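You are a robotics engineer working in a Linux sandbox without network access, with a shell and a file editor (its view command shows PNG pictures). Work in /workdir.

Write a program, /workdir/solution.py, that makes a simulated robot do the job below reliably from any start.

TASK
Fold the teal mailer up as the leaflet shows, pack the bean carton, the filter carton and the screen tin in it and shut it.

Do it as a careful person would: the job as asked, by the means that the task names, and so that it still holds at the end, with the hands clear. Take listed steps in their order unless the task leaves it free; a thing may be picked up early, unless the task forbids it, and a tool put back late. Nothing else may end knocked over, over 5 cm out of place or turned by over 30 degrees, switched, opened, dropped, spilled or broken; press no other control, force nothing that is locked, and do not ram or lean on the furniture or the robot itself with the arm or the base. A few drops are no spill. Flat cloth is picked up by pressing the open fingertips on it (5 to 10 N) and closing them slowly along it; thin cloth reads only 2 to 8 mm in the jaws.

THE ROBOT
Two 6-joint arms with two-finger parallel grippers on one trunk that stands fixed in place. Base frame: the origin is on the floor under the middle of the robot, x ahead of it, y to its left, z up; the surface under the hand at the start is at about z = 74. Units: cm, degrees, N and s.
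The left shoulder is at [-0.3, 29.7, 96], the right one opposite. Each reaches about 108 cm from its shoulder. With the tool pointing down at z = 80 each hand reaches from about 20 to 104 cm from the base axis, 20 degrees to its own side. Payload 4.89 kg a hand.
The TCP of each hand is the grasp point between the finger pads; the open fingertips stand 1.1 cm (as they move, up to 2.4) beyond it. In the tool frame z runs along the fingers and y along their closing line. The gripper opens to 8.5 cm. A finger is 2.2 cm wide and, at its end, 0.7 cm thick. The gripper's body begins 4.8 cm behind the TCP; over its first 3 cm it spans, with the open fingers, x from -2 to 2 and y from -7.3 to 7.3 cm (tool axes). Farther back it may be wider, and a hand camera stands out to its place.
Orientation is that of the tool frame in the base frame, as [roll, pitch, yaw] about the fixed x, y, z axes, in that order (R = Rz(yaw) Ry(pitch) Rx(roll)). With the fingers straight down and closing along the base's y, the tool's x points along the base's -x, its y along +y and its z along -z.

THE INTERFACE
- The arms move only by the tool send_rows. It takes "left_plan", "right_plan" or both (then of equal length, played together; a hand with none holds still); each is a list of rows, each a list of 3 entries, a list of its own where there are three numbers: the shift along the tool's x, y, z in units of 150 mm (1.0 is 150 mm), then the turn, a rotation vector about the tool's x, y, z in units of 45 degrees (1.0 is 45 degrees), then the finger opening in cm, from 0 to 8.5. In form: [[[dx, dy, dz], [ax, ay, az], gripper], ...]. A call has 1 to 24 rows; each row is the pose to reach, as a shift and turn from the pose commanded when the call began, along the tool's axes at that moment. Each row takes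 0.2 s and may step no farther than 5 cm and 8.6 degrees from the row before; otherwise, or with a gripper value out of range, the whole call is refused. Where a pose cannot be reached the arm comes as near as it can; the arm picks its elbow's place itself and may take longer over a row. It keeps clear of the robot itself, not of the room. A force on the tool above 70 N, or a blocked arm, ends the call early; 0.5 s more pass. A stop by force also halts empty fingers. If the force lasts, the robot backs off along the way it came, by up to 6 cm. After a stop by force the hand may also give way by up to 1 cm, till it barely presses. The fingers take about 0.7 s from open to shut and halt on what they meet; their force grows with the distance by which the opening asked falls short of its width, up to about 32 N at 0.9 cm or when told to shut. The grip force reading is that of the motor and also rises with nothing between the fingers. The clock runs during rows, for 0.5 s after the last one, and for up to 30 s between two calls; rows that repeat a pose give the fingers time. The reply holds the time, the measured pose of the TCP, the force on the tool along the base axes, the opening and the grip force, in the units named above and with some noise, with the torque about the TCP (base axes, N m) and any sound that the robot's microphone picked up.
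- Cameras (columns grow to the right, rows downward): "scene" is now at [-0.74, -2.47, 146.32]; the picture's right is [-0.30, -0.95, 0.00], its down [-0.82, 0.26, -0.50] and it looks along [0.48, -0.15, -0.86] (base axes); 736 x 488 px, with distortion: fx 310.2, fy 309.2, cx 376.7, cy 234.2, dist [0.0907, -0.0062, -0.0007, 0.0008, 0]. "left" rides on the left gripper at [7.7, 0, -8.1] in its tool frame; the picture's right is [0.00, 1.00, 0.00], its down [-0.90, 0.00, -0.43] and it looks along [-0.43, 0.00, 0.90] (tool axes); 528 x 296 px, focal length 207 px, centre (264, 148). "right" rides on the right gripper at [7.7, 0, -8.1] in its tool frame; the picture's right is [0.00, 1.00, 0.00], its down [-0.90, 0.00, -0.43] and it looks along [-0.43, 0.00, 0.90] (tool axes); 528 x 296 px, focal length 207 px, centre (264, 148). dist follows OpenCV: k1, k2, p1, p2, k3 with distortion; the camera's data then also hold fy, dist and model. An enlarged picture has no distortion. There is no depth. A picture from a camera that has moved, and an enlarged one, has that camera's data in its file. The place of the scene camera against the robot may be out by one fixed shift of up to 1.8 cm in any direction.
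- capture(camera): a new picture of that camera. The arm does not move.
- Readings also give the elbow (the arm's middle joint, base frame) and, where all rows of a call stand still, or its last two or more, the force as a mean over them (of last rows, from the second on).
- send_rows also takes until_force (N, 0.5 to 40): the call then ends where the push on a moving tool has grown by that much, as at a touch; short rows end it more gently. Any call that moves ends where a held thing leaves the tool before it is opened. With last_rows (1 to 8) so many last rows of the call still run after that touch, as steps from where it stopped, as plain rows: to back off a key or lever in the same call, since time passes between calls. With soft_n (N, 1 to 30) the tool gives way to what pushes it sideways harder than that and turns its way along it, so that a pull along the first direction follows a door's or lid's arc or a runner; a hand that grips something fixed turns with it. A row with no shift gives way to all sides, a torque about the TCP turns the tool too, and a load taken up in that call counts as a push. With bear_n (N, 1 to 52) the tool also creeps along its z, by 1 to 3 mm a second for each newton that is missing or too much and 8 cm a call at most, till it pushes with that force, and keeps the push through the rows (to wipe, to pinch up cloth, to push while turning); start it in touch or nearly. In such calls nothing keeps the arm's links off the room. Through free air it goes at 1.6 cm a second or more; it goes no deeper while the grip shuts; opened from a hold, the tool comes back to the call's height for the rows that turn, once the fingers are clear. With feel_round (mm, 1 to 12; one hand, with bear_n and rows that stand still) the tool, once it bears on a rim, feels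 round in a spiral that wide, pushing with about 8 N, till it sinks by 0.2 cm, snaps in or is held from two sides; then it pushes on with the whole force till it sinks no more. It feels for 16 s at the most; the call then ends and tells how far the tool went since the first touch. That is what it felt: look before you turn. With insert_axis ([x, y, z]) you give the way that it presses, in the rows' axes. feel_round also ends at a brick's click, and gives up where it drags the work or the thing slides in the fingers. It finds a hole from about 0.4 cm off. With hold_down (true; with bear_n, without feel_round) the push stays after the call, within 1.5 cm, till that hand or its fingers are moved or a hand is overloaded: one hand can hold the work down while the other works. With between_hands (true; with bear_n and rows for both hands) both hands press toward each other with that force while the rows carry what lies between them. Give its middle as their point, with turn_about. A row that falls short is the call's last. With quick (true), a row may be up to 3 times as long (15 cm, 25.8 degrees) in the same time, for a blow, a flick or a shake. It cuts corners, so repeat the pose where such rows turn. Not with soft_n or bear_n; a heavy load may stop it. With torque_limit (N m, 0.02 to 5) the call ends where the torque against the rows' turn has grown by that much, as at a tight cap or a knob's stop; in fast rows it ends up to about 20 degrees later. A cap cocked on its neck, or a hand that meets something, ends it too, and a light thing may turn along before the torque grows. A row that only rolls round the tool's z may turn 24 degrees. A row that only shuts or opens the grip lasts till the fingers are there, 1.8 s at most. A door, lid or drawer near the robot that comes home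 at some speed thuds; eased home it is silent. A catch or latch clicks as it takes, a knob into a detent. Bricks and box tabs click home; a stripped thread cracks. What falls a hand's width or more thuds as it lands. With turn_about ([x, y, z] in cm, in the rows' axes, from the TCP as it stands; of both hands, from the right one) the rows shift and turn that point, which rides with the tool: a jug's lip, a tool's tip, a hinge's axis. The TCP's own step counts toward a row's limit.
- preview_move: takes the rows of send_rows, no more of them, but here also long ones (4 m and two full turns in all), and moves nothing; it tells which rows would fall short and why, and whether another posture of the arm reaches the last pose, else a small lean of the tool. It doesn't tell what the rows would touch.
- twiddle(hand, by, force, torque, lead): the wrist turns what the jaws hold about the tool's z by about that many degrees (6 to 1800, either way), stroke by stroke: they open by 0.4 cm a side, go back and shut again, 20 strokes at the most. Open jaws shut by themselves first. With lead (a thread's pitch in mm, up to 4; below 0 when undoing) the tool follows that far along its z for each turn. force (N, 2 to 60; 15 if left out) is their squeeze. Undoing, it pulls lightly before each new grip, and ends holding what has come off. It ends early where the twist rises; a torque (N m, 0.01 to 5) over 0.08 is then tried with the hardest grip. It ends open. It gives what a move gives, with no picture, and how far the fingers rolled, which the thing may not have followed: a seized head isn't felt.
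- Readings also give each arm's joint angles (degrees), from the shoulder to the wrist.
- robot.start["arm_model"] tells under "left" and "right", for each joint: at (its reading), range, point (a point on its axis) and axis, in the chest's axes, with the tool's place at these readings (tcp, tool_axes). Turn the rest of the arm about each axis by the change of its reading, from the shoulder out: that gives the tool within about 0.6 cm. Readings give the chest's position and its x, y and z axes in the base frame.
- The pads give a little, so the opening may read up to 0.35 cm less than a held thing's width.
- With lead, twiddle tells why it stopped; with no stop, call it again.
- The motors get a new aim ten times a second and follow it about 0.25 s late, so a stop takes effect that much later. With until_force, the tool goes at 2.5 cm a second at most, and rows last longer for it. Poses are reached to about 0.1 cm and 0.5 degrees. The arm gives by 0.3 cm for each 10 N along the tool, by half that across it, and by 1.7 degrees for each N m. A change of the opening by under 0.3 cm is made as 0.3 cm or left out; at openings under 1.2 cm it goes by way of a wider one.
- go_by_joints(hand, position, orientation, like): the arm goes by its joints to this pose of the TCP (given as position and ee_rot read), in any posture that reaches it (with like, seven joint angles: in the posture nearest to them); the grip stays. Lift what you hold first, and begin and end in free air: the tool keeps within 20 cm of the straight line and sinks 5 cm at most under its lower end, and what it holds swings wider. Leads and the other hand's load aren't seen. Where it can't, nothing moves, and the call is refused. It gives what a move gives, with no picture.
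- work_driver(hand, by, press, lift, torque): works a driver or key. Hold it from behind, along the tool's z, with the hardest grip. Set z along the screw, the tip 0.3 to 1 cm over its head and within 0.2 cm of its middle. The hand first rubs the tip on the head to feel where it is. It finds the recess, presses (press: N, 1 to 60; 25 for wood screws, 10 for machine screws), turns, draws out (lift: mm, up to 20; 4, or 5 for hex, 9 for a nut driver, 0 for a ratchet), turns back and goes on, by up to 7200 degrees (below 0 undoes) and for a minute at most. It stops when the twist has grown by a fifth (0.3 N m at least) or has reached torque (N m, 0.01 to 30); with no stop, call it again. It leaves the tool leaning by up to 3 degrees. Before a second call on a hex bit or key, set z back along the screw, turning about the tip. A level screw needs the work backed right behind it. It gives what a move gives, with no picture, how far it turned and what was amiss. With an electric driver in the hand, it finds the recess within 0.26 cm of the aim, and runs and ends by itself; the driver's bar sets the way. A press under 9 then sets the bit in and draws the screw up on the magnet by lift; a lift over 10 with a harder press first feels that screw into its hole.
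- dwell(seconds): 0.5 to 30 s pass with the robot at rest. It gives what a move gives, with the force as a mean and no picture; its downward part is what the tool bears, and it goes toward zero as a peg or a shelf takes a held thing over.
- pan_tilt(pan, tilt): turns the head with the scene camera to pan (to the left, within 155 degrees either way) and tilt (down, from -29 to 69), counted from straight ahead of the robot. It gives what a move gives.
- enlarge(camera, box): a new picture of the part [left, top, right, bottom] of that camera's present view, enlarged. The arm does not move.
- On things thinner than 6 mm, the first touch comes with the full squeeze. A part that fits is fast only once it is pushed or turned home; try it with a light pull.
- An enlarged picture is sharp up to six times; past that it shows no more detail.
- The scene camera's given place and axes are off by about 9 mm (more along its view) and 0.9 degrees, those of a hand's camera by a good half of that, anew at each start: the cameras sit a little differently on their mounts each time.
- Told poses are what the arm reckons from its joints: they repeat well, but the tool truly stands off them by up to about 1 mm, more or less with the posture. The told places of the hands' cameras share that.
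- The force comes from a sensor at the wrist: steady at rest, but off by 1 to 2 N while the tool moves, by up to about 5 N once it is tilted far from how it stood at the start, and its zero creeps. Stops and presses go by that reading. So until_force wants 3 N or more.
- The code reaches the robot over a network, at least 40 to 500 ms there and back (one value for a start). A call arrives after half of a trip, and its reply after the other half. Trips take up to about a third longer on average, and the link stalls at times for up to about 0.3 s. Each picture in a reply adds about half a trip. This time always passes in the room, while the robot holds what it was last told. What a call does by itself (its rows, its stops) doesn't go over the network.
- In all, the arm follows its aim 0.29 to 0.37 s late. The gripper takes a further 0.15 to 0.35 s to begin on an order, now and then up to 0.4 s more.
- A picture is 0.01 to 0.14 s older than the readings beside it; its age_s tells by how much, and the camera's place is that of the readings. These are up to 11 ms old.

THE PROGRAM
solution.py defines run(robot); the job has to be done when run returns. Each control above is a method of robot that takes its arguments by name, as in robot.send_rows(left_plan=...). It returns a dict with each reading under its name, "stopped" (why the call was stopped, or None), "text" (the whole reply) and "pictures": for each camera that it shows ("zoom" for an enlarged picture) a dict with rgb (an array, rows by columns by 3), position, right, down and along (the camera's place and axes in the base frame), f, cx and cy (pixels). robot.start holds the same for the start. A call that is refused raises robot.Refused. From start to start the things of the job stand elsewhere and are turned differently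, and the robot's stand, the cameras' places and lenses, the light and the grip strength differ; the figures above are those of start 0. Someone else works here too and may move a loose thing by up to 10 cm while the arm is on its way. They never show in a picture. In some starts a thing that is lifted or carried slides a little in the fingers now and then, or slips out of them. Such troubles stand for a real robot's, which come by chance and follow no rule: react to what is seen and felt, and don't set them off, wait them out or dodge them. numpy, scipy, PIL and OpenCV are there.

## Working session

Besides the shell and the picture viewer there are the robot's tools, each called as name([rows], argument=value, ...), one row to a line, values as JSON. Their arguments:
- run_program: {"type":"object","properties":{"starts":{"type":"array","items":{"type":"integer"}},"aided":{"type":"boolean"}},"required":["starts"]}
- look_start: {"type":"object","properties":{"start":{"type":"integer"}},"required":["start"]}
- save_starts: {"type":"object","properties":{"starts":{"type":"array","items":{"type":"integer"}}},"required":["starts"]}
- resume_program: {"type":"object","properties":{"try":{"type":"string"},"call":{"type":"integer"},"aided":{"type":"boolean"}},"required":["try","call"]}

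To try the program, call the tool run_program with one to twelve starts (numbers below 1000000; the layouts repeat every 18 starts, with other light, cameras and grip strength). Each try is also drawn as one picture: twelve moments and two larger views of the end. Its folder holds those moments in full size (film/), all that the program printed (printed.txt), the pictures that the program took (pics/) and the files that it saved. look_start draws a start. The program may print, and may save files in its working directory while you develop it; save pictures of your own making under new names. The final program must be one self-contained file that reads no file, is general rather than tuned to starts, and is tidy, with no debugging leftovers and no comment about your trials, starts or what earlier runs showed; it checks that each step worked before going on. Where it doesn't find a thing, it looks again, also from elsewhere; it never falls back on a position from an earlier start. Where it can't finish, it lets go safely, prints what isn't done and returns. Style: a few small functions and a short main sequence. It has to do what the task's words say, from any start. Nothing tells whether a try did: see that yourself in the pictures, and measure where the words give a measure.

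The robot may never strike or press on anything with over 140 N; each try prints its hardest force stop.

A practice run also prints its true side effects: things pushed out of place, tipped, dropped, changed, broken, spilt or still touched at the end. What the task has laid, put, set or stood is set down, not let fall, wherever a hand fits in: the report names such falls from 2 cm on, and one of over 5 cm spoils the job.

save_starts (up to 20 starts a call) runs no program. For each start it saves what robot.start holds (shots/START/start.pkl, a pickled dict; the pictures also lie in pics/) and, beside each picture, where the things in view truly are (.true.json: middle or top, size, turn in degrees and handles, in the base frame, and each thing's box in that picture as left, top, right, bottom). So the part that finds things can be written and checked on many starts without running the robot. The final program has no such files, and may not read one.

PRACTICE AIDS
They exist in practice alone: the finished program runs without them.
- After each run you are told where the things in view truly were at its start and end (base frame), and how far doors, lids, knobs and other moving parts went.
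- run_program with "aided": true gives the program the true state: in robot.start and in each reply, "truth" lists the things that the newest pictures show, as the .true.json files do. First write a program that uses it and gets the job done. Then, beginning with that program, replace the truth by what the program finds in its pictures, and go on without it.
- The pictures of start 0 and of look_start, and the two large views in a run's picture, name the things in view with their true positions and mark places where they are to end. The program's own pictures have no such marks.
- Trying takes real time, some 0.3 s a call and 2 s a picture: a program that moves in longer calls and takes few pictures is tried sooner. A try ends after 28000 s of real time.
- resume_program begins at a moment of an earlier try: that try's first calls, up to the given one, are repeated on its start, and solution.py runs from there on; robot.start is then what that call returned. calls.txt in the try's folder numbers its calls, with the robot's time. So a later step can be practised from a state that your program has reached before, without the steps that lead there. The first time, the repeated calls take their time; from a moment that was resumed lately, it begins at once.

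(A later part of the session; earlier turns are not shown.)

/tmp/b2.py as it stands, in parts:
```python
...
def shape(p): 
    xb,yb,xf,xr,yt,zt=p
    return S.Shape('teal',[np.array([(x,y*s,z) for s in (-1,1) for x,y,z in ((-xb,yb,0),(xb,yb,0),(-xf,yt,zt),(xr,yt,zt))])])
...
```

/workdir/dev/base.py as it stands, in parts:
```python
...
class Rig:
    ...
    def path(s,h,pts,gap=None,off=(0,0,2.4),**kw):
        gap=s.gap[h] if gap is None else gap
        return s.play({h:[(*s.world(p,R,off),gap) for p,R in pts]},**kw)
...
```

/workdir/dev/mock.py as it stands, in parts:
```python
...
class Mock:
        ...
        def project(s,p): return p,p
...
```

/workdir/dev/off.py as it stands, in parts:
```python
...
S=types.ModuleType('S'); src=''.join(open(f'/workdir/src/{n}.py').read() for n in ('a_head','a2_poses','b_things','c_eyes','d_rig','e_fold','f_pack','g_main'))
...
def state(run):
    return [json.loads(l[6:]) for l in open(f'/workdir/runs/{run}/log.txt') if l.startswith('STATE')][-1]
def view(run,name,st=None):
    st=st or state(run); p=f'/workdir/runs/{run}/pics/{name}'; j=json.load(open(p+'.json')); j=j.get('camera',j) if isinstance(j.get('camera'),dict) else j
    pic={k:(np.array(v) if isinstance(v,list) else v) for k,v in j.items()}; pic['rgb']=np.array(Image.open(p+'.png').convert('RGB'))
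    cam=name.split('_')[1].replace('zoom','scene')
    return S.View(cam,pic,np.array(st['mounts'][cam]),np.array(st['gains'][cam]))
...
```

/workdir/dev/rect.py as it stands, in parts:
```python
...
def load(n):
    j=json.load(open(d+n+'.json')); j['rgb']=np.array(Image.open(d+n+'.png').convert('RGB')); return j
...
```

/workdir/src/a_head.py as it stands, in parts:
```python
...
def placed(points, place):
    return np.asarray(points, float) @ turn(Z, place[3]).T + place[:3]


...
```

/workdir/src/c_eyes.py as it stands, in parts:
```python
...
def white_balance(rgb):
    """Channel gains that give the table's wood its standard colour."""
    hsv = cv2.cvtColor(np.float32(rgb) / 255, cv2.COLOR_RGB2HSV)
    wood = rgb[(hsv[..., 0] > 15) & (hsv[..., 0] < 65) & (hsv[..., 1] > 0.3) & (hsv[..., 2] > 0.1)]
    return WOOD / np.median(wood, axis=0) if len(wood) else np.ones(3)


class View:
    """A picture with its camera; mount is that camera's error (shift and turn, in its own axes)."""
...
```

run_program(starts=[1,2,5,7,12,13], aided=true)

```text
start 1: the program ran to its end; ended at 801 s after 380 calls; force stops 0; side effects: none; picture: runs/048_start1/film.png
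truly, at the start (base frame, cm): teal mailer middle [45.8, -4.3, 74.1], turned -73.0 degrees; bean carton middle [39.9, -33.8, 74.9], turned -136.0 degrees; teal mailer inside top [46.2, -4.2, 74.3], turned -73.0 degrees; filter carton middle [60.3, -33.5, 74.8], turned 137.0 degrees; screen tin middle [67.5, -22.3, 74.8], turned 66.0 degrees; coffee flask middle [55.1, -43.6, 77.9], turned -90.0 degrees; brew glass middle [65.1, -43.5, 79.0], turned -90.0 degrees; teal mailer back wall middle [55.0, -1.5, 74.1], turned to -0.0 degrees (shut 90.0, open 0.0); water tank middle [65.1, -52.7, 79.6], turned -90.0 degrees; teal mailer lid middle [64.0, 1.2, 74.1], turned to -0.0 degrees (shut 90.0, open 0.0); flask funnel middle [45.1, -43.6, 74.8], turned -90.0 degrees; teal mailer left back ear middle [51.3, 10.1, 74.1], turned to 0.0 degrees (shut 90.0, open 0.0); glass rack middle [65.1, -48.1, 75.7], turned -90.0 degrees; teal mailer right back ear middle [58.3, -13.2, 74.1], turned to 0.0 degrees (shut 90.0, open 0.0); teal mailer left lid wing middle [60.7, 12.1, 74.1], turned to 0.0 degrees (shut 90.0, open 0.0); drip sieve middle [55.1, -53.1, 74.7], turned -90.0 degrees
truly, at the end (base frame, cm): teal mailer middle [45.1, -4.0, 74.1], turned -77.0 degrees; teal mailer left wall top middle [43.0, 5.3, 81.5], turned to 81.8 degrees (shut 90.0, open 0.0); teal mailer right wall top middle [47.2, -13.2, 81.5], turned to 81.5 degrees (shut 90.0, open 0.0); teal mailer left lid wing middle [43.4, 4.3, 78.5], turned to 96.1 degrees (shut 90.0, open 0.0); teal mailer right lid wing middle [47.1, -12.1, 78.5], turned to 95.8 degrees (shut 90.0, open 0.0); teal mailer left outer wall middle [42.9, 5.6, 77.8], turned to 89.7 degrees (shut 90.0, open 0.0); teal mailer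 right outer wall middle [47.3, -13.6, 77.8], turned to 89.7 degrees (shut 90.0, open 0.0); teal mailer left inner wall middle [43.1, 4.9, 78.0], turned to 97.5 degrees (shut 90.0, open 0.0); teal mailer right inner wall middle [47.1, -12.9, 78.0], turned to 97.8 degrees (shut 90.0, open 0.0); teal mailer left front ear middle [39.8, 4.6, 77.7], turned to 89.5 degrees (shut 90.0, open 0.0); teal mailer lid middle [45.1, -4.0, 81.2], turned to 91.3 degrees (shut 90.0, open 0.0); teal mailer back wall middle [50.8, -2.7, 77.8], turned to 91.0 degrees (shut 90.0, open 0.0); teal mailer front wall middle [39.3, -5.3, 77.8], turned to 89.3 degrees (shut 90.0, open 0.0); teal mailer tuck flap middle [39.6, -5.2, 77.7], turned to 88.4 degrees (shut 90.0, open 0.0); coffee flask middle [55.1, -43.6, 77.9], turned -90.0 degrees; brew glass middle [65.1, -43.5, 79.0], turned -90.0 degrees
truly, parts that move: teal mailer back wall turns from 90 (shut) to 0 (open) degrees: -0 at the start, -0 to 146.5 on the way, 91 at the end; teal mailer lid turns from 90 (shut) to 0 (open) degrees: -0 at the start, -63.9 to 91.3 on the way, 91.3 at the end; teal mailer left back ear turns from 90 (shut) to 0 (open) degrees: 0 at the start, -27.5 to 136.7 on the way, 89.5 at the end; teal mailer right back ear turns from 90 (shut) to 0 (open) degrees: 0 at the start, -27.5 to 130.9 on the way, 89.5 at the end; teal mailer left lid wing turns from 90 (shut) to 0 (open) degrees: 0 at the start, -0.3 to 161.9 on the way, 96.1 at the end; teal mailer right wall top turns from 90 (shut) to 0 (open) degrees: 0 at the start, 0 to 97.8 on the way, 81.5 at the end; teal mailer left wall top turns from 90 (shut) to 0 (open) degrees: 0 at the start, 0 to 98.3 on the way, 81.8 at the end; teal mailer right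 outer wall turns from 90 (shut) to 0 (open) degrees: -0 at the start, -0 to 90.3 on the way, 89.7 at the end
the fingers missed the screen tin: trying again
the tuck flap does not go in: trying again

start 2: the program ran to its end; ended at 598 s after 341 calls; force stops 0; side effects: none; picture: runs/048_start2/film.png
truly, at the start (base frame, cm): teal mailer middle [34.7, 18.6, 74.1], turned -75.0 degrees; bean carton middle [39.2, -23.6, 74.9], turned 177.0 degrees; teal mailer inside top [35.1, 18.7, 74.3], turned -75.0 degrees; filter carton middle [53.9, -15.2, 74.8], turned 84.0 degrees; screen tin middle [39.6, -15.6, 74.8], turned -104.0 degrees; brew glass middle [55.1, -33.5, 79.0], turned -90.0 degrees; coffee flask middle [45.1, -33.6, 77.9], turned -90.0 degrees; teal mailer tuck flap middle [61.7, 26.0, 74.1], turned to -0.0 degrees (shut 90.0, open 0.0); water tank middle [55.1, -42.7, 79.6], turned -90.0 degrees; teal mailer lid middle [53.0, 23.6, 74.1], turned to -0.0 degrees (shut 90.0, open 0.0); glass rack middle [55.1, -38.1, 75.7], turned -90.0 degrees; mailer leaflet middle [83.1, 21.6, 87.3], turned -90.0 degrees; teal mailer right lid wing middle [56.0, 12.6, 74.1], turned to 0.0 degrees (shut 90.0, open 0.0); teal mailer back wall middle [44.0, 21.1, 74.1], turned to -0.0 degrees (shut 90.0, open 0.0); teal mailer left lid wing middle [50.0, 34.6, 74.1], turned to 0.0 degrees (shut 90.0, open 0.0); teal mailer right back ear middle [47.0, 9.4, 74.1], turned to 0.0 degrees (shut 90.0, open 0.0)
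truly, at the end (base frame, cm): teal mailer middle [45.5, 24.8, 74.1], turned -79.0 degrees; teal mailer left wall top middle [43.7, 34.2, 81.5], turned to 81.9 degrees (shut 90.0, open 0.0); teal mailer right wall top middle [47.3, 15.5, 81.5], turned to 82.0 degrees (shut 90.0, open 0.0); teal mailer left lid wing middle [44.1, 33.1, 78.5], turned to 95.9 degrees (shut 90.0, open 0.0); teal mailer left outer wall middle [43.6, 34.5, 77.8], turned to 89.7 degrees (shut 90.0, open 0.0); teal mailer right lid wing middle [47.2, 16.6, 78.5], turned to 95.7 degrees (shut 90.0, open 0.0); teal mailer left inner wall middle [43.8, 33.8, 78.0], turned to 97.5 degrees (shut 90.0, open 0.0); teal mailer right outer wall middle [47.3, 15.2, 77.8], turned to 89.7 degrees (shut 90.0, open 0.0); teal mailer right inner wall middle [47.2, 15.9, 77.9], turned to 97.4 degrees (shut 90.0, open 0.0); teal mailer right front ear middle [44.0, 14.9, 77.7], turned to 89.5 degrees (shut 90.0, open 0.0); teal mailer lid middle [45.5, 24.9, 81.2], turned to 91.3 degrees (shut 90.0, open 0.0); teal mailer back wall middle [51.2, 25.9, 77.8], turned to 91.0 degrees (shut 90.0, open 0.0); teal mailer tuck flap middle [39.9, 23.8, 77.7], turned to 88.4 degrees (shut 90.0, open 0.0); teal mailer front wall middle [39.6, 23.7, 77.8], turned to 89.3 degrees (shut 90.0, open 0.0); mailer leaflet middle [83.1, 21.6, 87.3], turned -90.0 degrees
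truly, parts that move: teal mailer tuck flap turns from 90 (shut) to 0 (open) degrees: -0 at the start, -0.5 to 120.1 on the way, 88.4 at the end; teal mailer lid turns from 90 (shut) to 0 (open) degrees: -0 at the start, -65.3 to 91.3 on the way, 91.3 at the end; teal mailer right lid wing turns from 90 (shut) to 0 (open) degrees: 0 at the start, -0.2 to 161.5 on the way, 95.7 at the end; teal mailer back wall turns from 90 (shut) to 0 (open) degrees: -0 at the start, -0 to 147.3 on the way, 91 at the end; teal mailer left lid wing turns from 90 (shut) to 0 (open) degrees: 0 at the start, 0 to 161.9 on the way, 95.9 at the end; teal mailer right back ear turns from 90 (shut) to 0 (open) degrees: 0 at the start, -27.9 to 136.4 on the way, 89.5 at the end; teal mailer left wall top turns from 90 (shut) to 0 (open) degrees: 0 at the start, 0 to 98.3 on the way, 81.9 at the end; teal mailer right wall top turns from 90 (shut) to 0 (open) degrees: 0 at the start, 0 to 98 on the way, 82 at the end

start 5: the program ran to its end; ended at 480 s after 204 calls; force stops 0; side effects: none; picture: runs/048_start5/film.png
truly, at the start (base frame, cm): teal mailer middle [56.6, 9.1, 74.1], turned -64.0 degrees; bean carton middle [43.6, -14.4, 74.9], turned 15.0 degrees; teal mailer inside top [57.0, 9.3, 74.3], turned -64.0 degrees; filter carton middle [54.2, -24.0, 74.8], turned -99.0 degrees; screen tin middle [78.5, -19.7, 74.8], turned -76.0 degrees; brew glass middle [70.1, -38.5, 79.0], turned -90.0 degrees; coffee flask middle [60.1, -38.6, 77.9], turned -90.0 degrees; teal mailer left outer wall middle [50.6, 21.2, 74.1], turned to -0.0 degrees (shut 90.0, open 0.0); teal mailer left wall top middle [48.8, 24.8, 74.1], turned to 0.0 degrees (shut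 90.0, open 0.0); teal mailer left back ear middle [59.6, 24.2, 74.1], turned to 0.0 degrees (shut 90.0, open 0.0); teal mailer left front ear middle [42.8, 15.8, 74.1], turned to -0.0 degrees (shut 90.0, open 0.0); teal mailer left inner wall middle [47.1, 28.3, 74.1], turned to 0.0 degrees (shut 90.0, open 0.0); water tank middle [70.1, -47.7, 79.6], turned -90.0 degrees; teal mailer back wall middle [65.2, 13.4, 74.1], turned to -0.0 degrees (shut 90.0, open 0.0); teal mailer front wall middle [48.1, 4.9, 74.1], turned to -0.0 degrees (shut 90.0, open 0.0); flask funnel middle [50.1, -38.6, 74.8], turned -90.0 degrees
truly, at the end (base frame, cm): teal mailer middle [49.9, 7.2, 74.1], turned -79.0 degrees; bean carton middle [43.4, -14.4, 74.9], turned 17.0 degrees; teal mailer inside top [50.3, 7.3, 74.3], turned -79.0 degrees; filter carton middle [54.2, -24.0, 74.8], turned -99.0 degrees; screen tin middle [78.5, -19.7, 74.8], turned -76.0 degrees; teal mailer left lid wing middle [58.2, 20.5, 85.7], turned to 1.1 degrees (shut 90.0, open 0.0); teal mailer right lid wing middle [62.7, -1.9, 85.7], turned to 1.3 degrees (shut 90.0, open 0.0); teal mailer tuck flap middle [66.4, 10.5, 92.5], turned to -0.6 degrees (shut 90.0, open 0.0); teal mailer lid middle [60.5, 9.3, 85.7], turned to -32.1 degrees (shut 90.0, open 0.0); teal mailer right back ear middle [55.7, -1.9, 78.0], turned to 77.0 degrees (shut 90.0, open 0.0); teal mailer left back ear middle [51.8, 17.9, 78.0], turned to 76.6 degrees (shut 90.0, open 0.0); teal mailer right front ear middle [48.3, -2.9, 77.9], turned to 88.0 degrees (shut 90.0, open 0.0); teal mailer left front ear middle [44.5, 16.0, 77.9], turned to 86.8 degrees (shut 90.0, open 0.0); teal mailer right wall top middle [53.3, -9.9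, 74.2], turned to 0.0 degrees (shut 90.0, open 0.0); teal mailer right inner wall middle [54.1, -13.8, 74.2], turned to -0.0 degrees (shut 90.0, open 0.0); teal mailer left wall top middle [46.5, 24.4, 74.2], turned to 0.1 degrees (shut 90.0, open 0.0)
truly, parts that move: teal mailer left outer wall turns from 90 (shut) to 0 (open) degrees: -0 at the start, -0.1 to 0.4 on the way, 0 at the end; teal mailer left wall top turns from 90 (shut) to 0 (open) degrees: 0 at the start, 0 to 0.1 on the way, 0.1 at the end; teal mailer left back ear turns from 90 (shut) to 0 (open) degrees: 0 at the start, -30.1 to 134.9 on the way, 76.6 at the end; teal mailer left front ear turns from 90 (shut) to 0 (open) degrees: -0 at the start, -27.5 to 147.7 on the way, 86.8 at the end; teal mailer left inner wall turns from 90 (shut) to 0 (open) degrees: 0 at the start, 0 to 0 on the way, -0 at the end; teal mailer back wall turns from 90 (shut) to 0 (open) degrees: -0 at the start, -0 to 147.8 on the way, 80.9 at the end; teal mailer front wall turns from 90 (shut) to 0 (open) degrees: -0 at the start, -0 to 146.5 on the way, 85.4 at the end; teal mailer right wall top turns from 90 (shut) to 0 (open) degrees: 0 at the start, 0 to 0.1 on the way, 0 at the end
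the right tabs did not click home: trying again
the right tabs did not click home: trying again
The mailer is not packed and shut: the right tabs did not click home

start 7: the program ran to its end; ended at 586 s after 349 calls; force stops 0; side effects: none; picture: runs/048_start7/film.png
truly, at the start (base frame, cm): teal mailer middle [38.2, 20.2, 74.1], turned -83.0 degrees; bean carton middle [40.9, -14.2, 74.9], turned 86.0 degrees; teal mailer inside top [38.6, 20.3, 74.3], turned -83.0 degrees; filter carton middle [51.4, -10.6, 74.8], turned 126.0 degrees; screen tin middle [55.3, 4.6, 74.8], turned -23.0 degrees; brew glass middle [55.1, -23.5, 79.0], turned -90.0 degrees; coffee flask middle [45.1, -23.6, 77.9], turned -90.0 degrees; mailer leaflet middle [82.7, 25.0, 87.3], turned -92.0 degrees; water tank middle [55.1, -32.7, 79.6], turned -90.0 degrees; glass rack middle [55.1, -28.1, 75.7], turned -90.0 degrees; teal mailer left lid wing middle [55.5, 33.9, 74.1], turned to 0.0 degrees (shut 90.0, open 0.0); teal mailer right inner wall middle [40.8, -1.0, 74.1], turned to 0.0 degrees (shut 90.0, open 0.0); teal mailer tuck flap middle [65.9, 23.7, 74.1], turned to -0.0 degrees (shut 90.0, open 0.0); teal mailer right wall top middle [40.3, 2.9, 74.1], turned to 0.0 degrees (shut 90.0, open 0.0); teal mailer lid middle [57.0, 22.6, 74.1], turned to -0.0 degrees (shut 90.0, open 0.0); teal mailer right back ear middle [49.0, 9.3, 74.1], turned to 0.0 degrees (shut 90.0, open 0.0)
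truly, at the end (base frame, cm): teal mailer middle [45.2, 23.8, 74.1], turned -81.0 degrees; teal mailer left wall top middle [43.8, 33.2, 81.5], turned to 81.3 degrees (shut 90.0, open 0.0); teal mailer right wall top middle [46.7, 14.4, 81.5], turned to 82.4 degrees (shut 90.0, open 0.0); teal mailer left lid wing middle [44.1, 32.2, 78.5], turned to 95.7 degrees (shut 90.0, open 0.0); teal mailer left outer wall middle [43.7, 33.6, 77.8], turned to 89.7 degrees (shut 90.0, open 0.0); teal mailer right lid wing middle [46.7, 15.6, 78.5], turned to 96.0 degrees (shut 90.0, open 0.0); teal mailer left inner wall middle [43.8, 32.9, 78.0], turned to 98.1 degrees (shut 90.0, open 0.0); teal mailer right outer wall middle [46.7, 14.1, 77.8], turned to 89.7 degrees (shut 90.0, open 0.0); teal mailer right inner wall middle [46.6, 14.8, 77.9], turned to 97.0 degrees (shut 90.0, open 0.0); teal mailer right front ear middle [43.4, 13.9, 77.7], turned to 89.5 degrees (shut 90.0, open 0.0); teal mailer lid middle [45.3, 23.8, 81.2], turned to 91.3 degrees (shut 90.0, open 0.0); teal mailer back wall middle [51.0, 24.7, 77.8], turned to 91.0 degrees (shut 90.0, open 0.0); teal mailer tuck flap middle [39.7, 23.0, 77.7], turned to 88.4 degrees (shut 90.0, open 0.0); teal mailer front wall middle [39.4, 22.9, 77.8], turned to 89.3 degrees (shut 90.0, open 0.0); brew glass middle [55.1, -23.5, 79.0], turned -90.0 degrees; coffee flask middle [45.1, -23.6, 77.9], turned -90.0 degrees
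truly, parts that move: teal mailer left lid wing turns from 90 (shut) to 0 (open) degrees: 0 at the start, -0.5 to 162 on the way, 95.7 at the end; teal mailer right inner wall turns from 90 (shut) to 0 (open) degrees: 0 at the start, 0 to 110.4 on the way, 97 at the end; teal mailer tuck flap turns from 90 (shut) to 0 (open) degrees: -0 at the start, -0.9 to 119.7 on the way, 88.4 at the end; teal mailer right wall top turns from 90 (shut) to 0 (open) degrees: 0 at the start, 0 to 97.9 on the way, 82.4 at the end; teal mailer lid turns from 90 (shut) to 0 (open) degrees: -0 at the start, -64.6 to 91.3 on the way, 91.3 at the end; teal mailer right back ear turns from 90 (shut) to 0 (open) degrees: 0 at the start, -29.8 to 135.8 on the way, 89.5 at the end; teal mailer left wall top turns from 90 (shut) to 0 (open) degrees: 0 at the start, 0 to 98.6 on the way, 81.3 at the end; teal mailer left outer wall turns from 90 (shut) to 0 (open) degrees: -0 at the start, -0 to 90.2 on the way, 89.7 at the end

start 12: the program ran to its end; ended at 688 s after 348 calls; force stops 0; side effects: none; picture: runs/048_start12/film.png
truly, at the start (base frame, cm): teal mailer middle [52.1, 4.2, 74.1], turned -87.0 degrees; bean carton middle [39.0, -19.2, 74.9], turned -98.0 degrees; teal mailer inside top [52.5, 4.2, 74.3], turned -87.0 degrees; filter carton middle [69.1, -28.7, 74.8], turned -165.0 degrees; screen tin middle [54.0, -29.8, 74.8], turned -68.0 degrees; brew glass middle [65.1, -38.5, 79.0], turned -90.0 degrees; teal mailer back wall middle [61.6, 4.7, 74.1], turned to -0.0 degrees (shut 90.0, open 0.0); coffee flask middle [55.1, -38.6, 77.9], turned -90.0 degrees; water tank middle [65.1, -47.7, 79.6], turned -90.0 degrees; teal mailer left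 back ear middle [60.8, 16.8, 74.1], turned to 0.0 degrees (shut 90.0, open 0.0); teal mailer lid middle [71.0, 5.3, 74.1], turned to -0.0 degrees (shut 90.0, open 0.0); teal mailer left lid wing middle [70.3, 16.7, 74.1], turned to 0.0 degrees (shut 90.0, open 0.0); glass rack middle [65.1, -43.1, 75.7], turned -90.0 degrees; teal mailer left outer wall middle [51.3, 17.6, 74.1], turned to -0.0 degrees (shut 90.0, open 0.0); teal mailer right back ear middle [62.2, -7.4, 74.1], turned to 0.0 degrees (shut 90.0, open 0.0); teal mailer right lid wing middle [71.7, -6.1, 74.1], turned to 0.0 degrees (shut 90.0, open 0.0)
truly, at the end (base frame, cm): teal mailer middle [51.5, 4.4, 74.1], turned -83.0 degrees; teal mailer left wall top middle [50.4, 13.8, 81.5], turned to 81.2 degrees (shut 90.0, open 0.0); teal mailer right wall top middle [52.6, -5.1, 81.5], turned to 81.0 degrees (shut 90.0, open 0.0); teal mailer left lid wing middle [50.6, 12.7, 78.5], turned to 95.8 degrees (shut 90.0, open 0.0); teal mailer left outer wall middle [50.3, 14.1, 77.8], turned to 89.7 degrees (shut 90.0, open 0.0); teal mailer left inner wall middle [50.4, 13.4, 78.0], turned to 98.2 degrees (shut 90.0, open 0.0); teal mailer right lid wing middle [52.7, -4.0, 78.5], turned to 96.3 degrees (shut 90.0, open 0.0); teal mailer right outer wall middle [52.7, -5.4, 77.8], turned to 89.7 degrees (shut 90.0, open 0.0); teal mailer right inner wall middle [52.6, -4.7, 78.0], turned to 98.3 degrees (shut 90.0, open 0.0); teal mailer lid middle [51.5, 4.4, 81.2], turned to 91.3 degrees (shut 90.0, open 0.0); teal mailer back wall middle [57.3, 5.0, 77.8], turned to 91.0 degrees (shut 90.0, open 0.0); teal mailer tuck flap middle [45.9, 3.7, 77.7], turned to 88.4 degrees (shut 90.0, open 0.0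); teal mailer front wall middle [45.6, 3.6, 77.8], turned to 89.3 degrees (shut 90.0, open 0.0); brew glass middle [65.1, -38.5, 79.0], turned -90.0 degrees; coffee flask middle [55.2, -39.0, 77.9], turned -91.0 degrees; flask funnel middle [45.1, -38.6, 74.8], turned -90.0 degrees
truly, parts that move: teal mailer back wall turns from 90 (shut) to 0 (open) degrees: -0 at the start, -0 to 147.2 on the way, 91 at the end; teal mailer left back ear turns from 90 (shut) to 0 (open) degrees: 0 at the start, -27.9 to 136.5 on the way, 89.5 at the end; teal mailer lid turns from 90 (shut) to 0 (open) degrees: -0 at the start, -63.7 to 91.3 on the way, 91.3 at the end; teal mailer left lid wing turns from 90 (shut) to 0 (open) degrees: 0 at the start, 0 to 161.8 on the way, 95.8 at the end; teal mailer left outer wall turns from 90 (shut) to 0 (open) degrees: -0 at the start, -0.1 to 90.2 on the way, 89.7 at the end; teal mailer right back ear turns from 90 (shut) to 0 (open) degrees: 0 at the start, -27.9 to 130.4 on the way, 89.5 at the end; teal mailer right lid wing turns from 90 (shut) to 0 (open) degrees: 0 at the start, 0 to 162 on the way, 96.3 at the end; teal mailer right wall top turns from 90 (shut) to 0 (open) degrees: 0 at the start, -0.1 to 97.9 on the way, 81 at the end

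start 13: the program ran to its end; ended at 625 s after 344 calls; force stops 0; side effects: none; picture: runs/048_start13/film.png
truly, at the start (base frame, cm): teal mailer middle [41.1, 25.8, 74.1], turned -106.0 degrees; bean carton middle [58.8, -1.3, 74.9], turned -161.0 degrees; teal mailer inside top [41.5, 25.6, 74.3], turned -106.0 degrees; filter carton middle [36.6, -8.8, 74.8], turned 124.0 degrees; screen tin middle [50.0, -13.3, 74.8], turned 146.0 degrees; teal mailer left outer wall middle [44.8, 38.7, 74.1], turned to -0.0 degrees (shut 90.0, open 0.0); teal mailer left wall top middle [46.0, 42.5, 74.1], turned to 0.0 degrees (shut 90.0, open 0.0); teal mailer left back ear middle [53.5, 34.8, 74.1], turned to 0.0 degrees (shut 90.0, open 0.0); teal mailer left inner wall middle [47.0, 46.3, 74.1], turned to 0.0 degrees (shut 90.0, open 0.0); teal mailer left front ear middle [35.4, 40.0, 74.1], turned to -0.0 degrees (shut 90.0, open 0.0); teal mailer left lid wing middle [62.5, 31.5, 74.1], turned to 0.0 degrees (shut 90.0, open 0.0); teal mailer back wall middle [50.3, 23.1, 74.1], turned to -0.0 degrees (shut 90.0, open 0.0); brew glass middle [60.1, -28.5, 79.0], turned -90.0 degrees; teal mailer front wall middle [31.9, 28.4, 74.1], turned to -0.0 degrees (shut 90.0, open 0.0); teal mailer right lid wing middle [56.1, 9.5, 74.1], turned to 0.0 degrees (shut 90.0, open 0.0); teal mailer lid middle [59.3, 20.5, 74.1], turned to -0.0 degrees (shut 90.0, open 0.0)
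truly, at the end (base frame, cm): teal mailer left wall top middle [46.8, 36.7, 81.5], turned to 81.8 degrees (shut 90.0, open 0.0); teal mailer right wall top middle [43.9, 17.9, 81.5], turned to 81.3 degrees (shut 90.0, open 0.0); teal mailer left lid wing middle [46.8, 35.6, 78.5], turned to 96.3 degrees (shut 90.0, open 0.0); teal mailer left outer wall middle [46.9, 37.0, 77.8], turned to 89.7 degrees (shut 90.0, open 0.0); teal mailer left inner wall middle [46.8, 36.3, 78.0], turned to 97.6 degrees (shut 90.0, open 0.0); teal mailer right lid wing middle [44.2, 19.0, 78.5], turned to 96.3 degrees (shut 90.0, open 0.0); teal mailer right outer wall middle [43.8, 17.6, 77.8], turned to 89.7 degrees (shut 90.0, open 0.0); teal mailer right inner wall middle [43.9, 18.3, 78.0], turned to 98.1 degrees (shut 90.0, open 0.0); teal mailer right front ear middle [40.6, 18.4, 77.7], turned to 89.5 degrees (shut 90.0, open 0.0); teal mailer lid middle [45.4, 27.3, 81.2], turned to 91.3 degrees (shut 90.0, open 0.0); teal mailer back wall middle [51.1, 26.4, 77.8], turned to 91.0 degrees (shut 90.0, open 0.0); teal mailer tuck flap middle [39.8, 28.2, 77.7], turned to 88.4 degrees (shut 90.0, open 0.0); teal mailer front wall middle [39.5, 28.2, 77.8], turned to 89.3 degrees (shut 90.0, open 0.0)
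truly, parts that move: teal mailer left outer wall turns from 90 (shut) to 0 (open) degrees: -0 at the start, -0 to 90.2 on the way, 89.7 at the end; teal mailer left wall top turns from 90 (shut) to 0 (open) degrees: 0 at the start, 0 to 98.8 on the way, 81.8 at the end; teal mailer left back ear turns from 90 (shut) to 0 (open) degrees: 0 at the start, -28.4 to 135.2 on the way, 89.5 at the end; teal mailer left inner wall turns from 90 (shut) to 0 (open) degrees: 0 at the start, 0 to 109.8 on the way, 97.6 at the end; teal mailer left front ear turns from 90 (shut) to 0 (open) degrees: -0 at the start, -26 to 148.4 on the way, 89.5 at the end; teal mailer left lid wing turns from 90 (shut) to 0 (open) degrees: 0 at the start, -0.2 to 162.6 on the way, 96.3 at the end; teal mailer back wall turns from 90 (shut) to 0 (open) degrees: -0 at the start, -0 to 147.4 on the way, 91 at the end; teal mailer front wall turns from 90 (shut) to 0 (open) degrees: -0 at the start, -0 to 146 on the way, 89.3 at the end
```

```bash
cd /workdir; cat dev/lg.sh; grep -n -E "^#.*(==|MISSED|strip end)" runs/048_start5/log.txt | cut -c1-220
```

```text
#!/bin/bash
# lg.sh run from to [width]
grep -v -E '^STATE|capture|enlarge' /workdir/runs/$1*/log.txt | awk -v a=$2 -v b=$3 '{n=($1=="#")?$2:$1} n>=a&&n<=b' | sed -E 's/ +/ /g; s/\[ /[/g; s/ \]/]/g; s/, 74\.[0-9]\]/]/; s/ t0$//; s/array//g' | cut -c1-${4:-230}
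1:# 0 == survey () |  @[56.6, 9.1, 74.1] 26 t0
12:# 8 == fold_front () |  @[56.6, 9.1, 74.1] 26 t0
37:# 29 == fold_back () | fw=87 lfe=-13 rfe=-13 @[56.5, 8.9, 74.1] 27 t0
64:# 52 == fold_ears left | bw=80 fw=87 l=-34 rbe=-14 rfe=-12 @[56.6, 9.0, 74.1] 28 t0
93:# 76 == fold_ears right | fw=87 lbe=77 lfe=87 rbe=-14 rfe=-12 @[56.6, 9.0, 74.1] 10 t0
121:# 99 == fold_right_side () | fw=88 lbe=77 lfe=87 rbe=77 rfe=88 @[56.6, 9.1, 74.1] 10 t0
136:# 111 strip end [-1 -1 -1 -1 -1 -1 -1 -1 -1] | bw=77 fw=90 lbe=77 lfe=87 l=-32 rbe=77 rfe=88 @[56.4, 9.0, 74.2] 10 t0
155:# 129 MISSED the right tabs did not click home | fw=84 lbe=77 l=-32 rbe=77 rfe=88 @[54.3, 9.0, 74.1] 11 t0
161:# 134 == fold_right_side () | lbe=77 lfe=87 l=-32 rbe=77 rfe=88 @[54.2, 8.4, 74.1] 10 t0
176:# 146 strip end [-1 -1 -1 -1 -1 -1 -1 -1 -1] | bw=79 fw=90 lbe=77 lfe=87 l=-32 rbe=77 rfe=88 @[54.2, 8.5, 74.2] 10 t0
195:# 164 MISSED the right tabs did not click home | fw=87 lbe=77 l=-32 rbe=77 rfe=88 @[52.1, 8.2, 74.2] 11 t0
201:# 169 == fold_right_side () | lbe=77 lfe=87 l=-32 rbe=77 rfe=88 @[51.9, 7.6, 74.1] 10 t0
216:# 181 strip end [-1 -1 -1 -1 -1 -1 -1 -1 -1] | bw=79 fw=90 lbe=77 lfe=87 l=-32 rbe=77 rfe=88 @[51.7, 7.5, 74.2] 10 t0
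235:# 199 MISSED the right tabs did not click home | fw=85 lbe=77 l=-32 rbe=77 rfe=88 @[49.8, 7.5, 74.2] 12 t0
```

View /workdir/runs/048_start5/film.png

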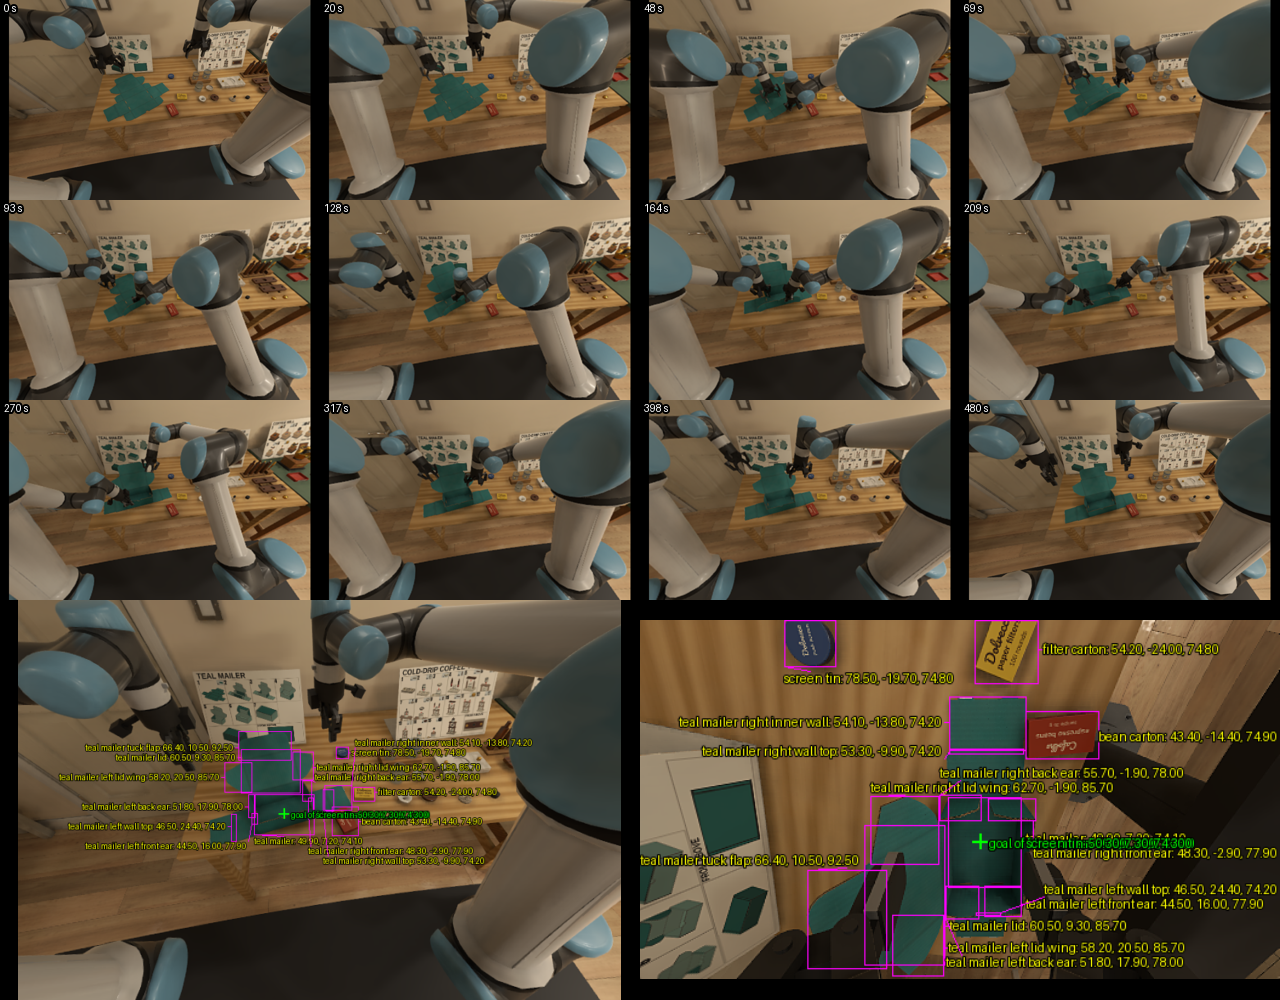

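```bash
cd /workdir; ls runs/048_start5/pics | head -60; grep -E "^11[01] " runs/048_start5/log.txt | cut -c1-200; grep -h "strip end" runs/048_start*/log.txt | cut -c1-80; grep STATE runs/048_start5/log.txt | sed -n 6p
```

```text
000_left.json
000_left.png
000_right.json
000_right.png
000_scene.json
000_scene.png
001_scene.json
001_scene.png
002_zoom.json
002_zoom.png
005_left.json
005_left.png
006_right.json
006_right.png
009_left.json
009_left.png
010_right.json
010_right.png
013_zoom.json
013_zoom.png
014_left.json
014_left.png
015_right.json
015_right.png
041_zoom.json
041_zoom.png
042_left.json
042_left.png
043_right.json
043_right.png
073_zoom.json
073_zoom.png
074_left.json
074_left.png
075_right.json
075_right.png
098_left.json
098_left.png
103_zoom.json
103_zoom.png
104_left.json
104_left.png
105_right.json
105_right.png
125_right.json
125_right.png
129_zoom.json
129_zoom.png
130_left.json
130_left.png
131_right.json
131_right.png
141_right.json
141_right.png
169_zoom.json
169_zoom.png
170_left.json
170_left.png
171_right.json
171_right.png
110 t275 bring_strip_up:717 r [  2.05 -18.93  27.98] F[ 0.2  0.8 -0.3] g5.99  | bw=77 fw=90 lbe=77 lfe=87 l=-32 rbe=77 rfe=88 @[56.4, 9.0, 74.2] 10 t0
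111 t275 bring_strip_up:718 capture right  | bw=77 fw=90 lbe=77 lfe=87 l=-32 rbe=77 rfe=88 @[56.4, 9.0, 74.2] 10 t0
# 111 strip end [1 1 1 1 1 1 1 1 1] | bw=77 fw=90 lbe=78 lfe=85 l=-31 rbe=77 rfe
# 155 strip end [1 1 1 1 1 1 1 1 1] | bw=91 fw=88 lfe=85 l=-30 rbe=90 rfe=90 riw
# 110 strip end [1 1 1 1 1 1 1 1 1] | bw=80 fw=90 lbe=78 lfe=87 l=-30 rbe=76 rfe
# 156 strip end [1 1 1 1 1 1 1 1 1] | bw=91 fw=88 lfe=86 l=-30 rbe=90 rfe=90 riw
# 111 strip end [1 1 1 1 1 1 1 1 1] | bw=80 fw=90 lbe=77 lfe=88 l=-31 rbe=78 rfe
# 156 strip end [1 1 1 1 1 1 1 1 1] | bw=91 fw=88 lfe=87 l=-31 rbe=90 rfe=90 riw
# 111 strip end [1 1 1 1 1 1 1 1 1] | bw=77 fw=90 lbe=77 lfe=86 l=-32 rbe=78 rfe
# 156 strip end [1 1 1 1 1 1 1 1 1] | bw=91 fw=88 lfe=86 l=-31 rbe=90 rfe=90 riw
# 111 strip end [-1 -1 -1 -1 -1 -1 -1 -1 -1] | bw=77 fw=90 lbe=77 lfe=87 l=-32 r
# 146 strip end [-1 -1 -1 -1 -1 -1 -1 -1 -1] | bw=79 fw=90 lbe=77 lfe=87 l=-32 r
# 181 strip end [-1 -1 -1 -1 -1 -1 -1 -1 -1] | bw=79 fw=90 lbe=77 lfe=87 l=-32 r
# 111 strip end [1 1 1 1 1 1 1 1 1] | bw=78 fw=90 lbe=79 lfe=87 l=-31 rbe=78 rfe
# 162 strip end [1 1 1 1 1 1 1 1 1] | bw=91 fw=88 lfe=87 l=-30 rbe=90 rfe=90 riw
STATE {"call": 99, "place": [56.563276049117164, 9.189970165397302, 73.99986458565428, 9.957382431557308], "gaps": {"left": 4.0, "right": 6.0}, "mounts": {"scene": [0.882, 1.561, 1.86, -0.385, -0.088, 0.185], "left": [0.251, -0.238, -0.089, -0.527, -0.667, -0.719], "right": [-0.186, -0.25, -0.331, 0.57, 0.096, 0.002]}, "gains": {"scene": [1.818, 1.688, 1.5], "left": [1.698, 1.688, 1.66], "right": [1.978, 1.625, 1.592]}, "shape": "WALLS_UP"}
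```

```bash
cd /workdir; cat dev/off.py | head -40; cat > dev/maskv.py <<'E'
# maskv.py run pic cam out : picture, balanced picture, teal mask
import sys, json, re, numpy as np, cv2
sys.path.insert(0,'/workdir')
src=''.join(open('/workdir/src/'+f).read() for f in ('a_head.py','a2_poses.py','b_things.py','c_eyes.py'))
exec(src)
from PIL import Image
run,pic,out=sys.argv[1:4]
st=[json.loads(l[6:]) for l in open(f'/workdir/runs/{run}/log.txt') if l.startswith('STATE')][-1]
cam=pic.split('_')[1]; cam='scene' if cam=='zoom' else cam
p=json.load(open(f'/workdir/runs/{run}/pics/{pic}.json')); p['rgb']=np.array(Image.open(f'/workdir/runs/{run}/pics/{pic}.png').convert('RGB'))
v=View(cam,p,np.array(st['mounts'][cam]),np.array(st['gains'][cam]))
bal=np.clip(p['rgb']*np.array(st['gains'][cam]),0,255).astype(np.uint8)
m=np.zeros_like(bal)
for n,c in (('teal',(0,200,160)),('red',(220,0,0)),('yellow',(240,240,0)),('blue',(0,0,255))): m[v.masks[n][1:-1,1:-1]>0]=c
Image.fromarray(np.hstack([p['rgb'],bal,m])).save(out)
E
python3 dev/maskv.py 048_start5 141_right /tmp/a.png
```

```text
import sys,json,glob,re,importlib,numpy as np,cv2
sys.path.insert(0,'/workdir')
from PIL import Image, ImageDraw
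import types
S=types.ModuleType('S'); src=''.join(open(f'/workdir/src/{n}.py').read() for n in ('a_head','a2_poses','b_things','c_eyes','d_rig','e_fold','f_pack','g_main'))
exec('\n'.join(l for l in src.split('\n') if not l.endswith('# DBG')),S.__dict__)
np.set_printoptions(precision=2,suppress=True,linewidth=220)
def state(run):
    return [json.loads(l[6:]) for l in open(f'/workdir/runs/{run}/log.txt') if l.startswith('STATE')][-1]
def view(run,name,st=None):
    st=st or state(run); p=f'/workdir/runs/{run}/pics/{name}'; j=json.load(open(p+'.json')); j=j.get('camera',j) if isinstance(j.get('camera'),dict) else j
    pic={k:(np.array(v) if isinstance(v,list) else v) for k,v in j.items()}; pic['rgb']=np.array(Image.open(p+'.png').convert('RGB'))
    cam=name.split('_')[1].replace('zoom','scene')
    return S.View(cam,pic,np.array(st['mounts'][cam]),np.array(st['gains'][cam]))
def overlay(v,shape,place,k=3,within=0.9):
    rgb=v.picture['rgb'].astype(float); m=v.masks[shape.colour][1:-1,1:-1]>0
    im=(255*(rgb/255)**0.7); im[m]=im[m]*0.75+np.array([0,0,64]); im=Image.fromarray(im.astype('uint8')).resize((rgb.shape[1]*k,rgb.shape[0]*k),Image.NEAREST); d=ImageDraw.Draw(im)
    pts,_=v.outline(shape,place,0.3); px=v.project(S.placed(pts,place))[0]
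    for x,y in (px+.5)*k: d.point((x,y),fill=(255,0,0)); d.point((x+1,y),fill=(255,0,0))
    for x,y in (v.edges(shape,place,within)[1]+.5)*k: d.ellipse((x-1.5,y-1.5,x+1.5,y+1.5),fill=(255,255,0))
    lo,hi=px.min(0)*k-40,px.max(0)*k+40
    return im.crop((*lo,*hi))
def side_by_side(ims,out,h=520):
    ims=[i.resize((int(i.width*h/i.height),h)) for i in ims]; W=Image.new('RGB',(sum(i.width for i in ims),h)); x=0
    for i in ims: W.paste(i,(x,0)); x+=i.width
    W.save(out)
```

View /tmp/a.png

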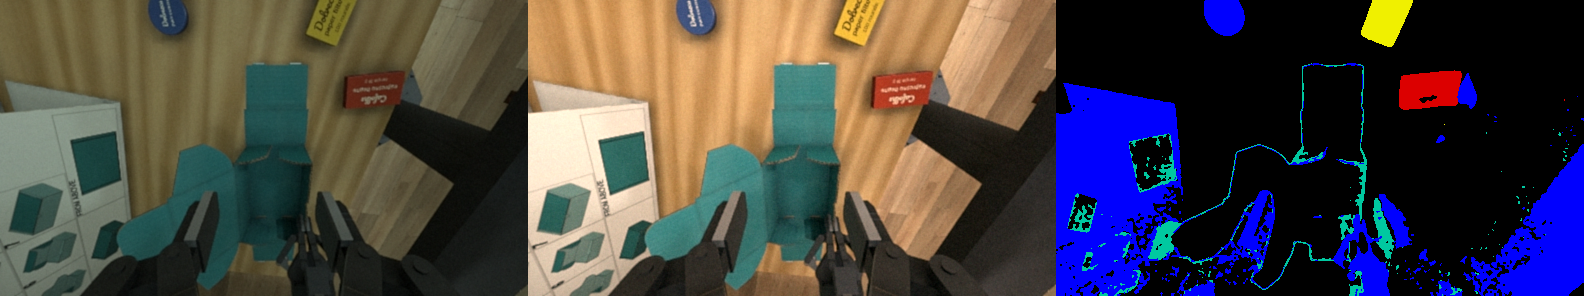

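```bash
cd /workdir; ls shots | tr '\n' ' '; ls shots/0 shots/0/pics; ls dev; python3 - <<'E'
import sys; sys.path.insert(0,'dev')
from off import *
for name in ('006_right','010_right','141_right','130_left','129_zoom'):
    v=view('048_start5',name); st=state('048_start5'); cam=v.camera
    rgb=cv2.GaussianBlur(np.float32(v.picture['rgb']*np.array(st['gains'][cam])),(0,0),1.0)+4
    pts=S.placed([(x,y,0.3) for x in range(-4,5) for y in (-20,-18,-22,18,20,22)],np.array([56.56,9.19,74,10 if name>'1' else 26]))
    px=v.project(pts)[0].astype(int); ok=(px[:,0]>=0)&(px[:,1]>=0)&(px[:,0]<rgb.shape[1])&(px[:,1]<rgb.shape[0]); c=rgb[px[ok,1],px[ok,0]]
    print(name,np.median(c,0),np.percentile(np.log(c[:,0]/c[:,1]),[10,50,90]),np.percentile(np.log(c[:,2]/c[:,1]),[10,50,90]), S.white_balance(v.picture['rgb']), st['gains'][cam])
E
```

```text
0 1 10 11 12 13 14 15 16 17 18 19 2 20 21 22 23 24 25 26 27 28 29 3 30 31 32 33 34 35 4 5 6 7 8 9 shots/0:
pics
start.pkl

shots/0/pics:
000_left.json
000_left.png
000_left.true.json
000_right.json
000_right.png
000_right.true.json
000_scene.json
000_scene.png
000_scene.true.json
base.py
build.sh
geo.py
lg.sh
lib.py
lib_v1.py
lock.py
maskv.py
mk.sh
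mock.py
mont.py
off.py
ops.py
ops_planC.py
ops_v1.py
out.sh
rect.py
ser.py
sweep.py
006_right [ 55.13 105.41  99.57] [-0.74 -0.66 -0.64] [-0.07 -0.06 -0.05] [1.98 1.62 1.59] [1.978, 1.625, 1.592]
010_right [ 62.97 119.34 113.19] [-0.72 -0.64 -0.6 ] [-0.07 -0.06 -0.05] [1.91 1.55 1.47] [1.978, 1.625, 1.592]
141_right [ 63.61 116.87 110.24] [-0.7  -0.65 -0.42] [-0.08 -0.05 -0.04] [1.78 1.46 1.37] [1.978, 1.625, 1.592]
130_left [74.94 90.78 71.6 ] [-0.77 -0.54 -0.27] [-0.27 -0.2  -0.15] [1.33 1.33 1.32] [1.698, 1.688, 1.66]
129_zoom [ 70.26 119.22  92.11] [-0.59 -0.52 -0.47] [-0.28 -0.26 -0.24] [1.7  1.71 1.73] [1.818, 1.688, 1.5]
```

save_starts(starts=[1000,1001,1002,1003,1004,1005,1006,1007,1008,1009,1010,1011,1012,1013,1014,1015,1016,1017,1018,1019])

```text
shots/1000: start.pkl, pics/000_scene.true.json, pics/000_right.true.json, pics/000_left.true.json
shots/1001: start.pkl, pics/000_scene.true.json, pics/000_right.true.json, pics/000_left.true.json
shots/1002: start.pkl, pics/000_scene.true.json, pics/000_right.true.json, pics/000_left.true.json
shots/1003: start.pkl, pics/000_scene.true.json, pics/000_right.true.json, pics/000_left.true.json
shots/1004: start.pkl, pics/000_scene.true.json, pics/000_right.true.json, pics/000_left.true.json
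shots/1005: start.pkl, pics/000_scene.true.json, pics/000_right.true.json, pics/000_left.true.json
shots/1006: start.pkl, pics/000_scene.true.json, pics/000_right.true.json, pics/000_left.true.json
shots/1007: start.pkl, pics/000_scene.true.json, pics/000_right.true.json, pics/000_left.true.json
shots/1008: start.pkl, pics/000_scene.true.json, pics/000_right.true.json, pics/000_left.true.json
shots/1009: start.pkl, pics/000_scene.true.json, pics/000_right.true.json, pics/000_left.true.json
shots/1010: start.pkl, pics/000_scene.true.json, pics/000_right.true.json, pics/000_left.true.json
shots/1011: start.pkl, pics/000_scene.true.json, pics/000_right.true.json, pics/000_left.true.json
shots/1012: start.pkl, pics/000_scene.true.json, pics/000_right.true.json, pics/000_left.true.json
shots/1013: start.pkl, pics/000_scene.true.json, pics/000_right.true.json, pics/000_left.true.json
shots/1014: start.pkl, pics/000_scene.true.json, pics/000_right.true.json, pics/000_left.true.json
shots/1015: start.pkl, pics/000_scene.true.json, pics/000_right.true.json, pics/000_left.true.json
shots/1016: start.pkl, pics/000_scene.true.json, pics/000_right.true.json, pics/000_left.true.json
shots/1017: start.pkl, pics/000_scene.true.json, pics/000_right.true.json, pics/000_left.true.json
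shots/1018: start.pkl, pics/000_scene.true.json, pics/000_right.true.json, pics/000_left.true.json
shots/1019: start.pkl, pics/000_scene.true.json, pics/000_right.true.json, pics/000_left.true.json
```

save_starts(starts=[1020,1021,1022,1023,1024,1025,1026,1027,1028,1029,1030,1031,1032,1033,1034,1035,1036,1037,1038,1039])

```text
shots/1020: start.pkl, pics/000_scene.true.json, pics/000_right.true.json, pics/000_left.true.json
shots/1021: start.pkl, pics/000_scene.true.json, pics/000_right.true.json, pics/000_left.true.json
shots/1022: start.pkl, pics/000_scene.true.json, pics/000_right.true.json, pics/000_left.true.json
shots/1023: start.pkl, pics/000_scene.true.json, pics/000_right.true.json, pics/000_left.true.json
shots/1024: start.pkl, pics/000_scene.true.json, pics/000_right.true.json, pics/000_left.true.json
shots/1025: start.pkl, pics/000_scene.true.json, pics/000_right.true.json, pics/000_left.true.json
shots/1026: start.pkl, pics/000_scene.true.json, pics/000_right.true.json, pics/000_left.true.json
shots/1027: start.pkl, pics/000_scene.true.json, pics/000_right.true.json, pics/000_left.true.json
shots/1028: start.pkl, pics/000_scene.true.json, pics/000_right.true.json, pics/000_left.true.json
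shots/1029: start.pkl, pics/000_scene.true.json, pics/000_right.true.json, pics/000_left.true.json
shots/1030: start.pkl, pics/000_scene.true.json, pics/000_right.true.json, pics/000_left.true.json
shots/1031: start.pkl, pics/000_scene.true.json, pics/000_right.true.json, pics/000_left.true.json
shots/1032: start.pkl, pics/000_scene.true.json, pics/000_right.true.json, pics/000_left.true.json
shots/1033: start.pkl, pics/000_scene.true.json, pics/000_right.true.json, pics/000_left.true.json
shots/1034: start.pkl, pics/000_scene.true.json, pics/000_right.true.json, pics/000_left.true.json
shots/1035: start.pkl, pics/000_scene.true.json, pics/000_right.true.json, pics/000_left.true.json
shots/1036: start.pkl, pics/000_scene.true.json, pics/000_right.true.json, pics/000_left.true.json
shots/1037: start.pkl, pics/000_scene.true.json, pics/000_right.true.json, pics/000_left.true.json
shots/1038: start.pkl, pics/000_scene.true.json, pics/000_right.true.json, pics/000_left.true.json
shots/1039: start.pkl, pics/000_scene.true.json, pics/000_right.true.json, pics/000_left.true.json
```

save_starts(starts=[1040,1041,1042,1043,1044,1045,1046,1047,1048,1049,1050,1051,1052,1053,1054,1055,1056,1057,1058,1059])

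```text
shots/1040: start.pkl, pics/000_scene.true.json, pics/000_right.true.json, pics/000_left.true.json
shots/1041: start.pkl, pics/000_scene.true.json, pics/000_right.true.json, pics/000_left.true.json
shots/1042: start.pkl, pics/000_scene.true.json, pics/000_right.true.json, pics/000_left.true.json
shots/1043: start.pkl, pics/000_scene.true.json, pics/000_right.true.json, pics/000_left.true.json
shots/1044: start.pkl, pics/000_scene.true.json, pics/000_right.true.json, pics/000_left.true.json
shots/1045: start.pkl, pics/000_scene.true.json, pics/000_right.true.json, pics/000_left.true.json
shots/1046: start.pkl, pics/000_scene.true.json, pics/000_right.true.json, pics/000_left.true.json
shots/1047: start.pkl, pics/000_scene.true.json, pics/000_right.true.json, pics/000_left.true.json
shots/1048: start.pkl, pics/000_scene.true.json, pics/000_right.true.json, pics/000_left.true.json
shots/1049: start.pkl, pics/000_scene.true.json, pics/000_right.true.json, pics/000_left.true.json
shots/1050: start.pkl, pics/000_scene.true.json, pics/000_right.true.json, pics/000_left.true.json
shots/1051: start.pkl, pics/000_scene.true.json, pics/000_right.true.json, pics/000_left.true.json
shots/1052: start.pkl, pics/000_scene.true.json, pics/000_right.true.json, pics/000_left.true.json
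shots/1053: start.pkl, pics/000_scene.true.json, pics/000_right.true.json, pics/000_left.true.json
shots/1054: start.pkl, pics/000_scene.true.json, pics/000_right.true.json, pics/000_left.true.json
shots/1055: start.pkl, pics/000_scene.true.json, pics/000_right.true.json, pics/000_left.true.json
shots/1056: start.pkl, pics/000_scene.true.json, pics/000_right.true.json, pics/000_left.true.json
shots/1057: start.pkl, pics/000_scene.true.json, pics/000_right.true.json, pics/000_left.true.json
shots/1058: start.pkl, pics/000_scene.true.json, pics/000_right.true.json, pics/000_left.true.json
shots/1059: start.pkl, pics/000_scene.true.json, pics/000_right.true.json, pics/000_left.true.json
```

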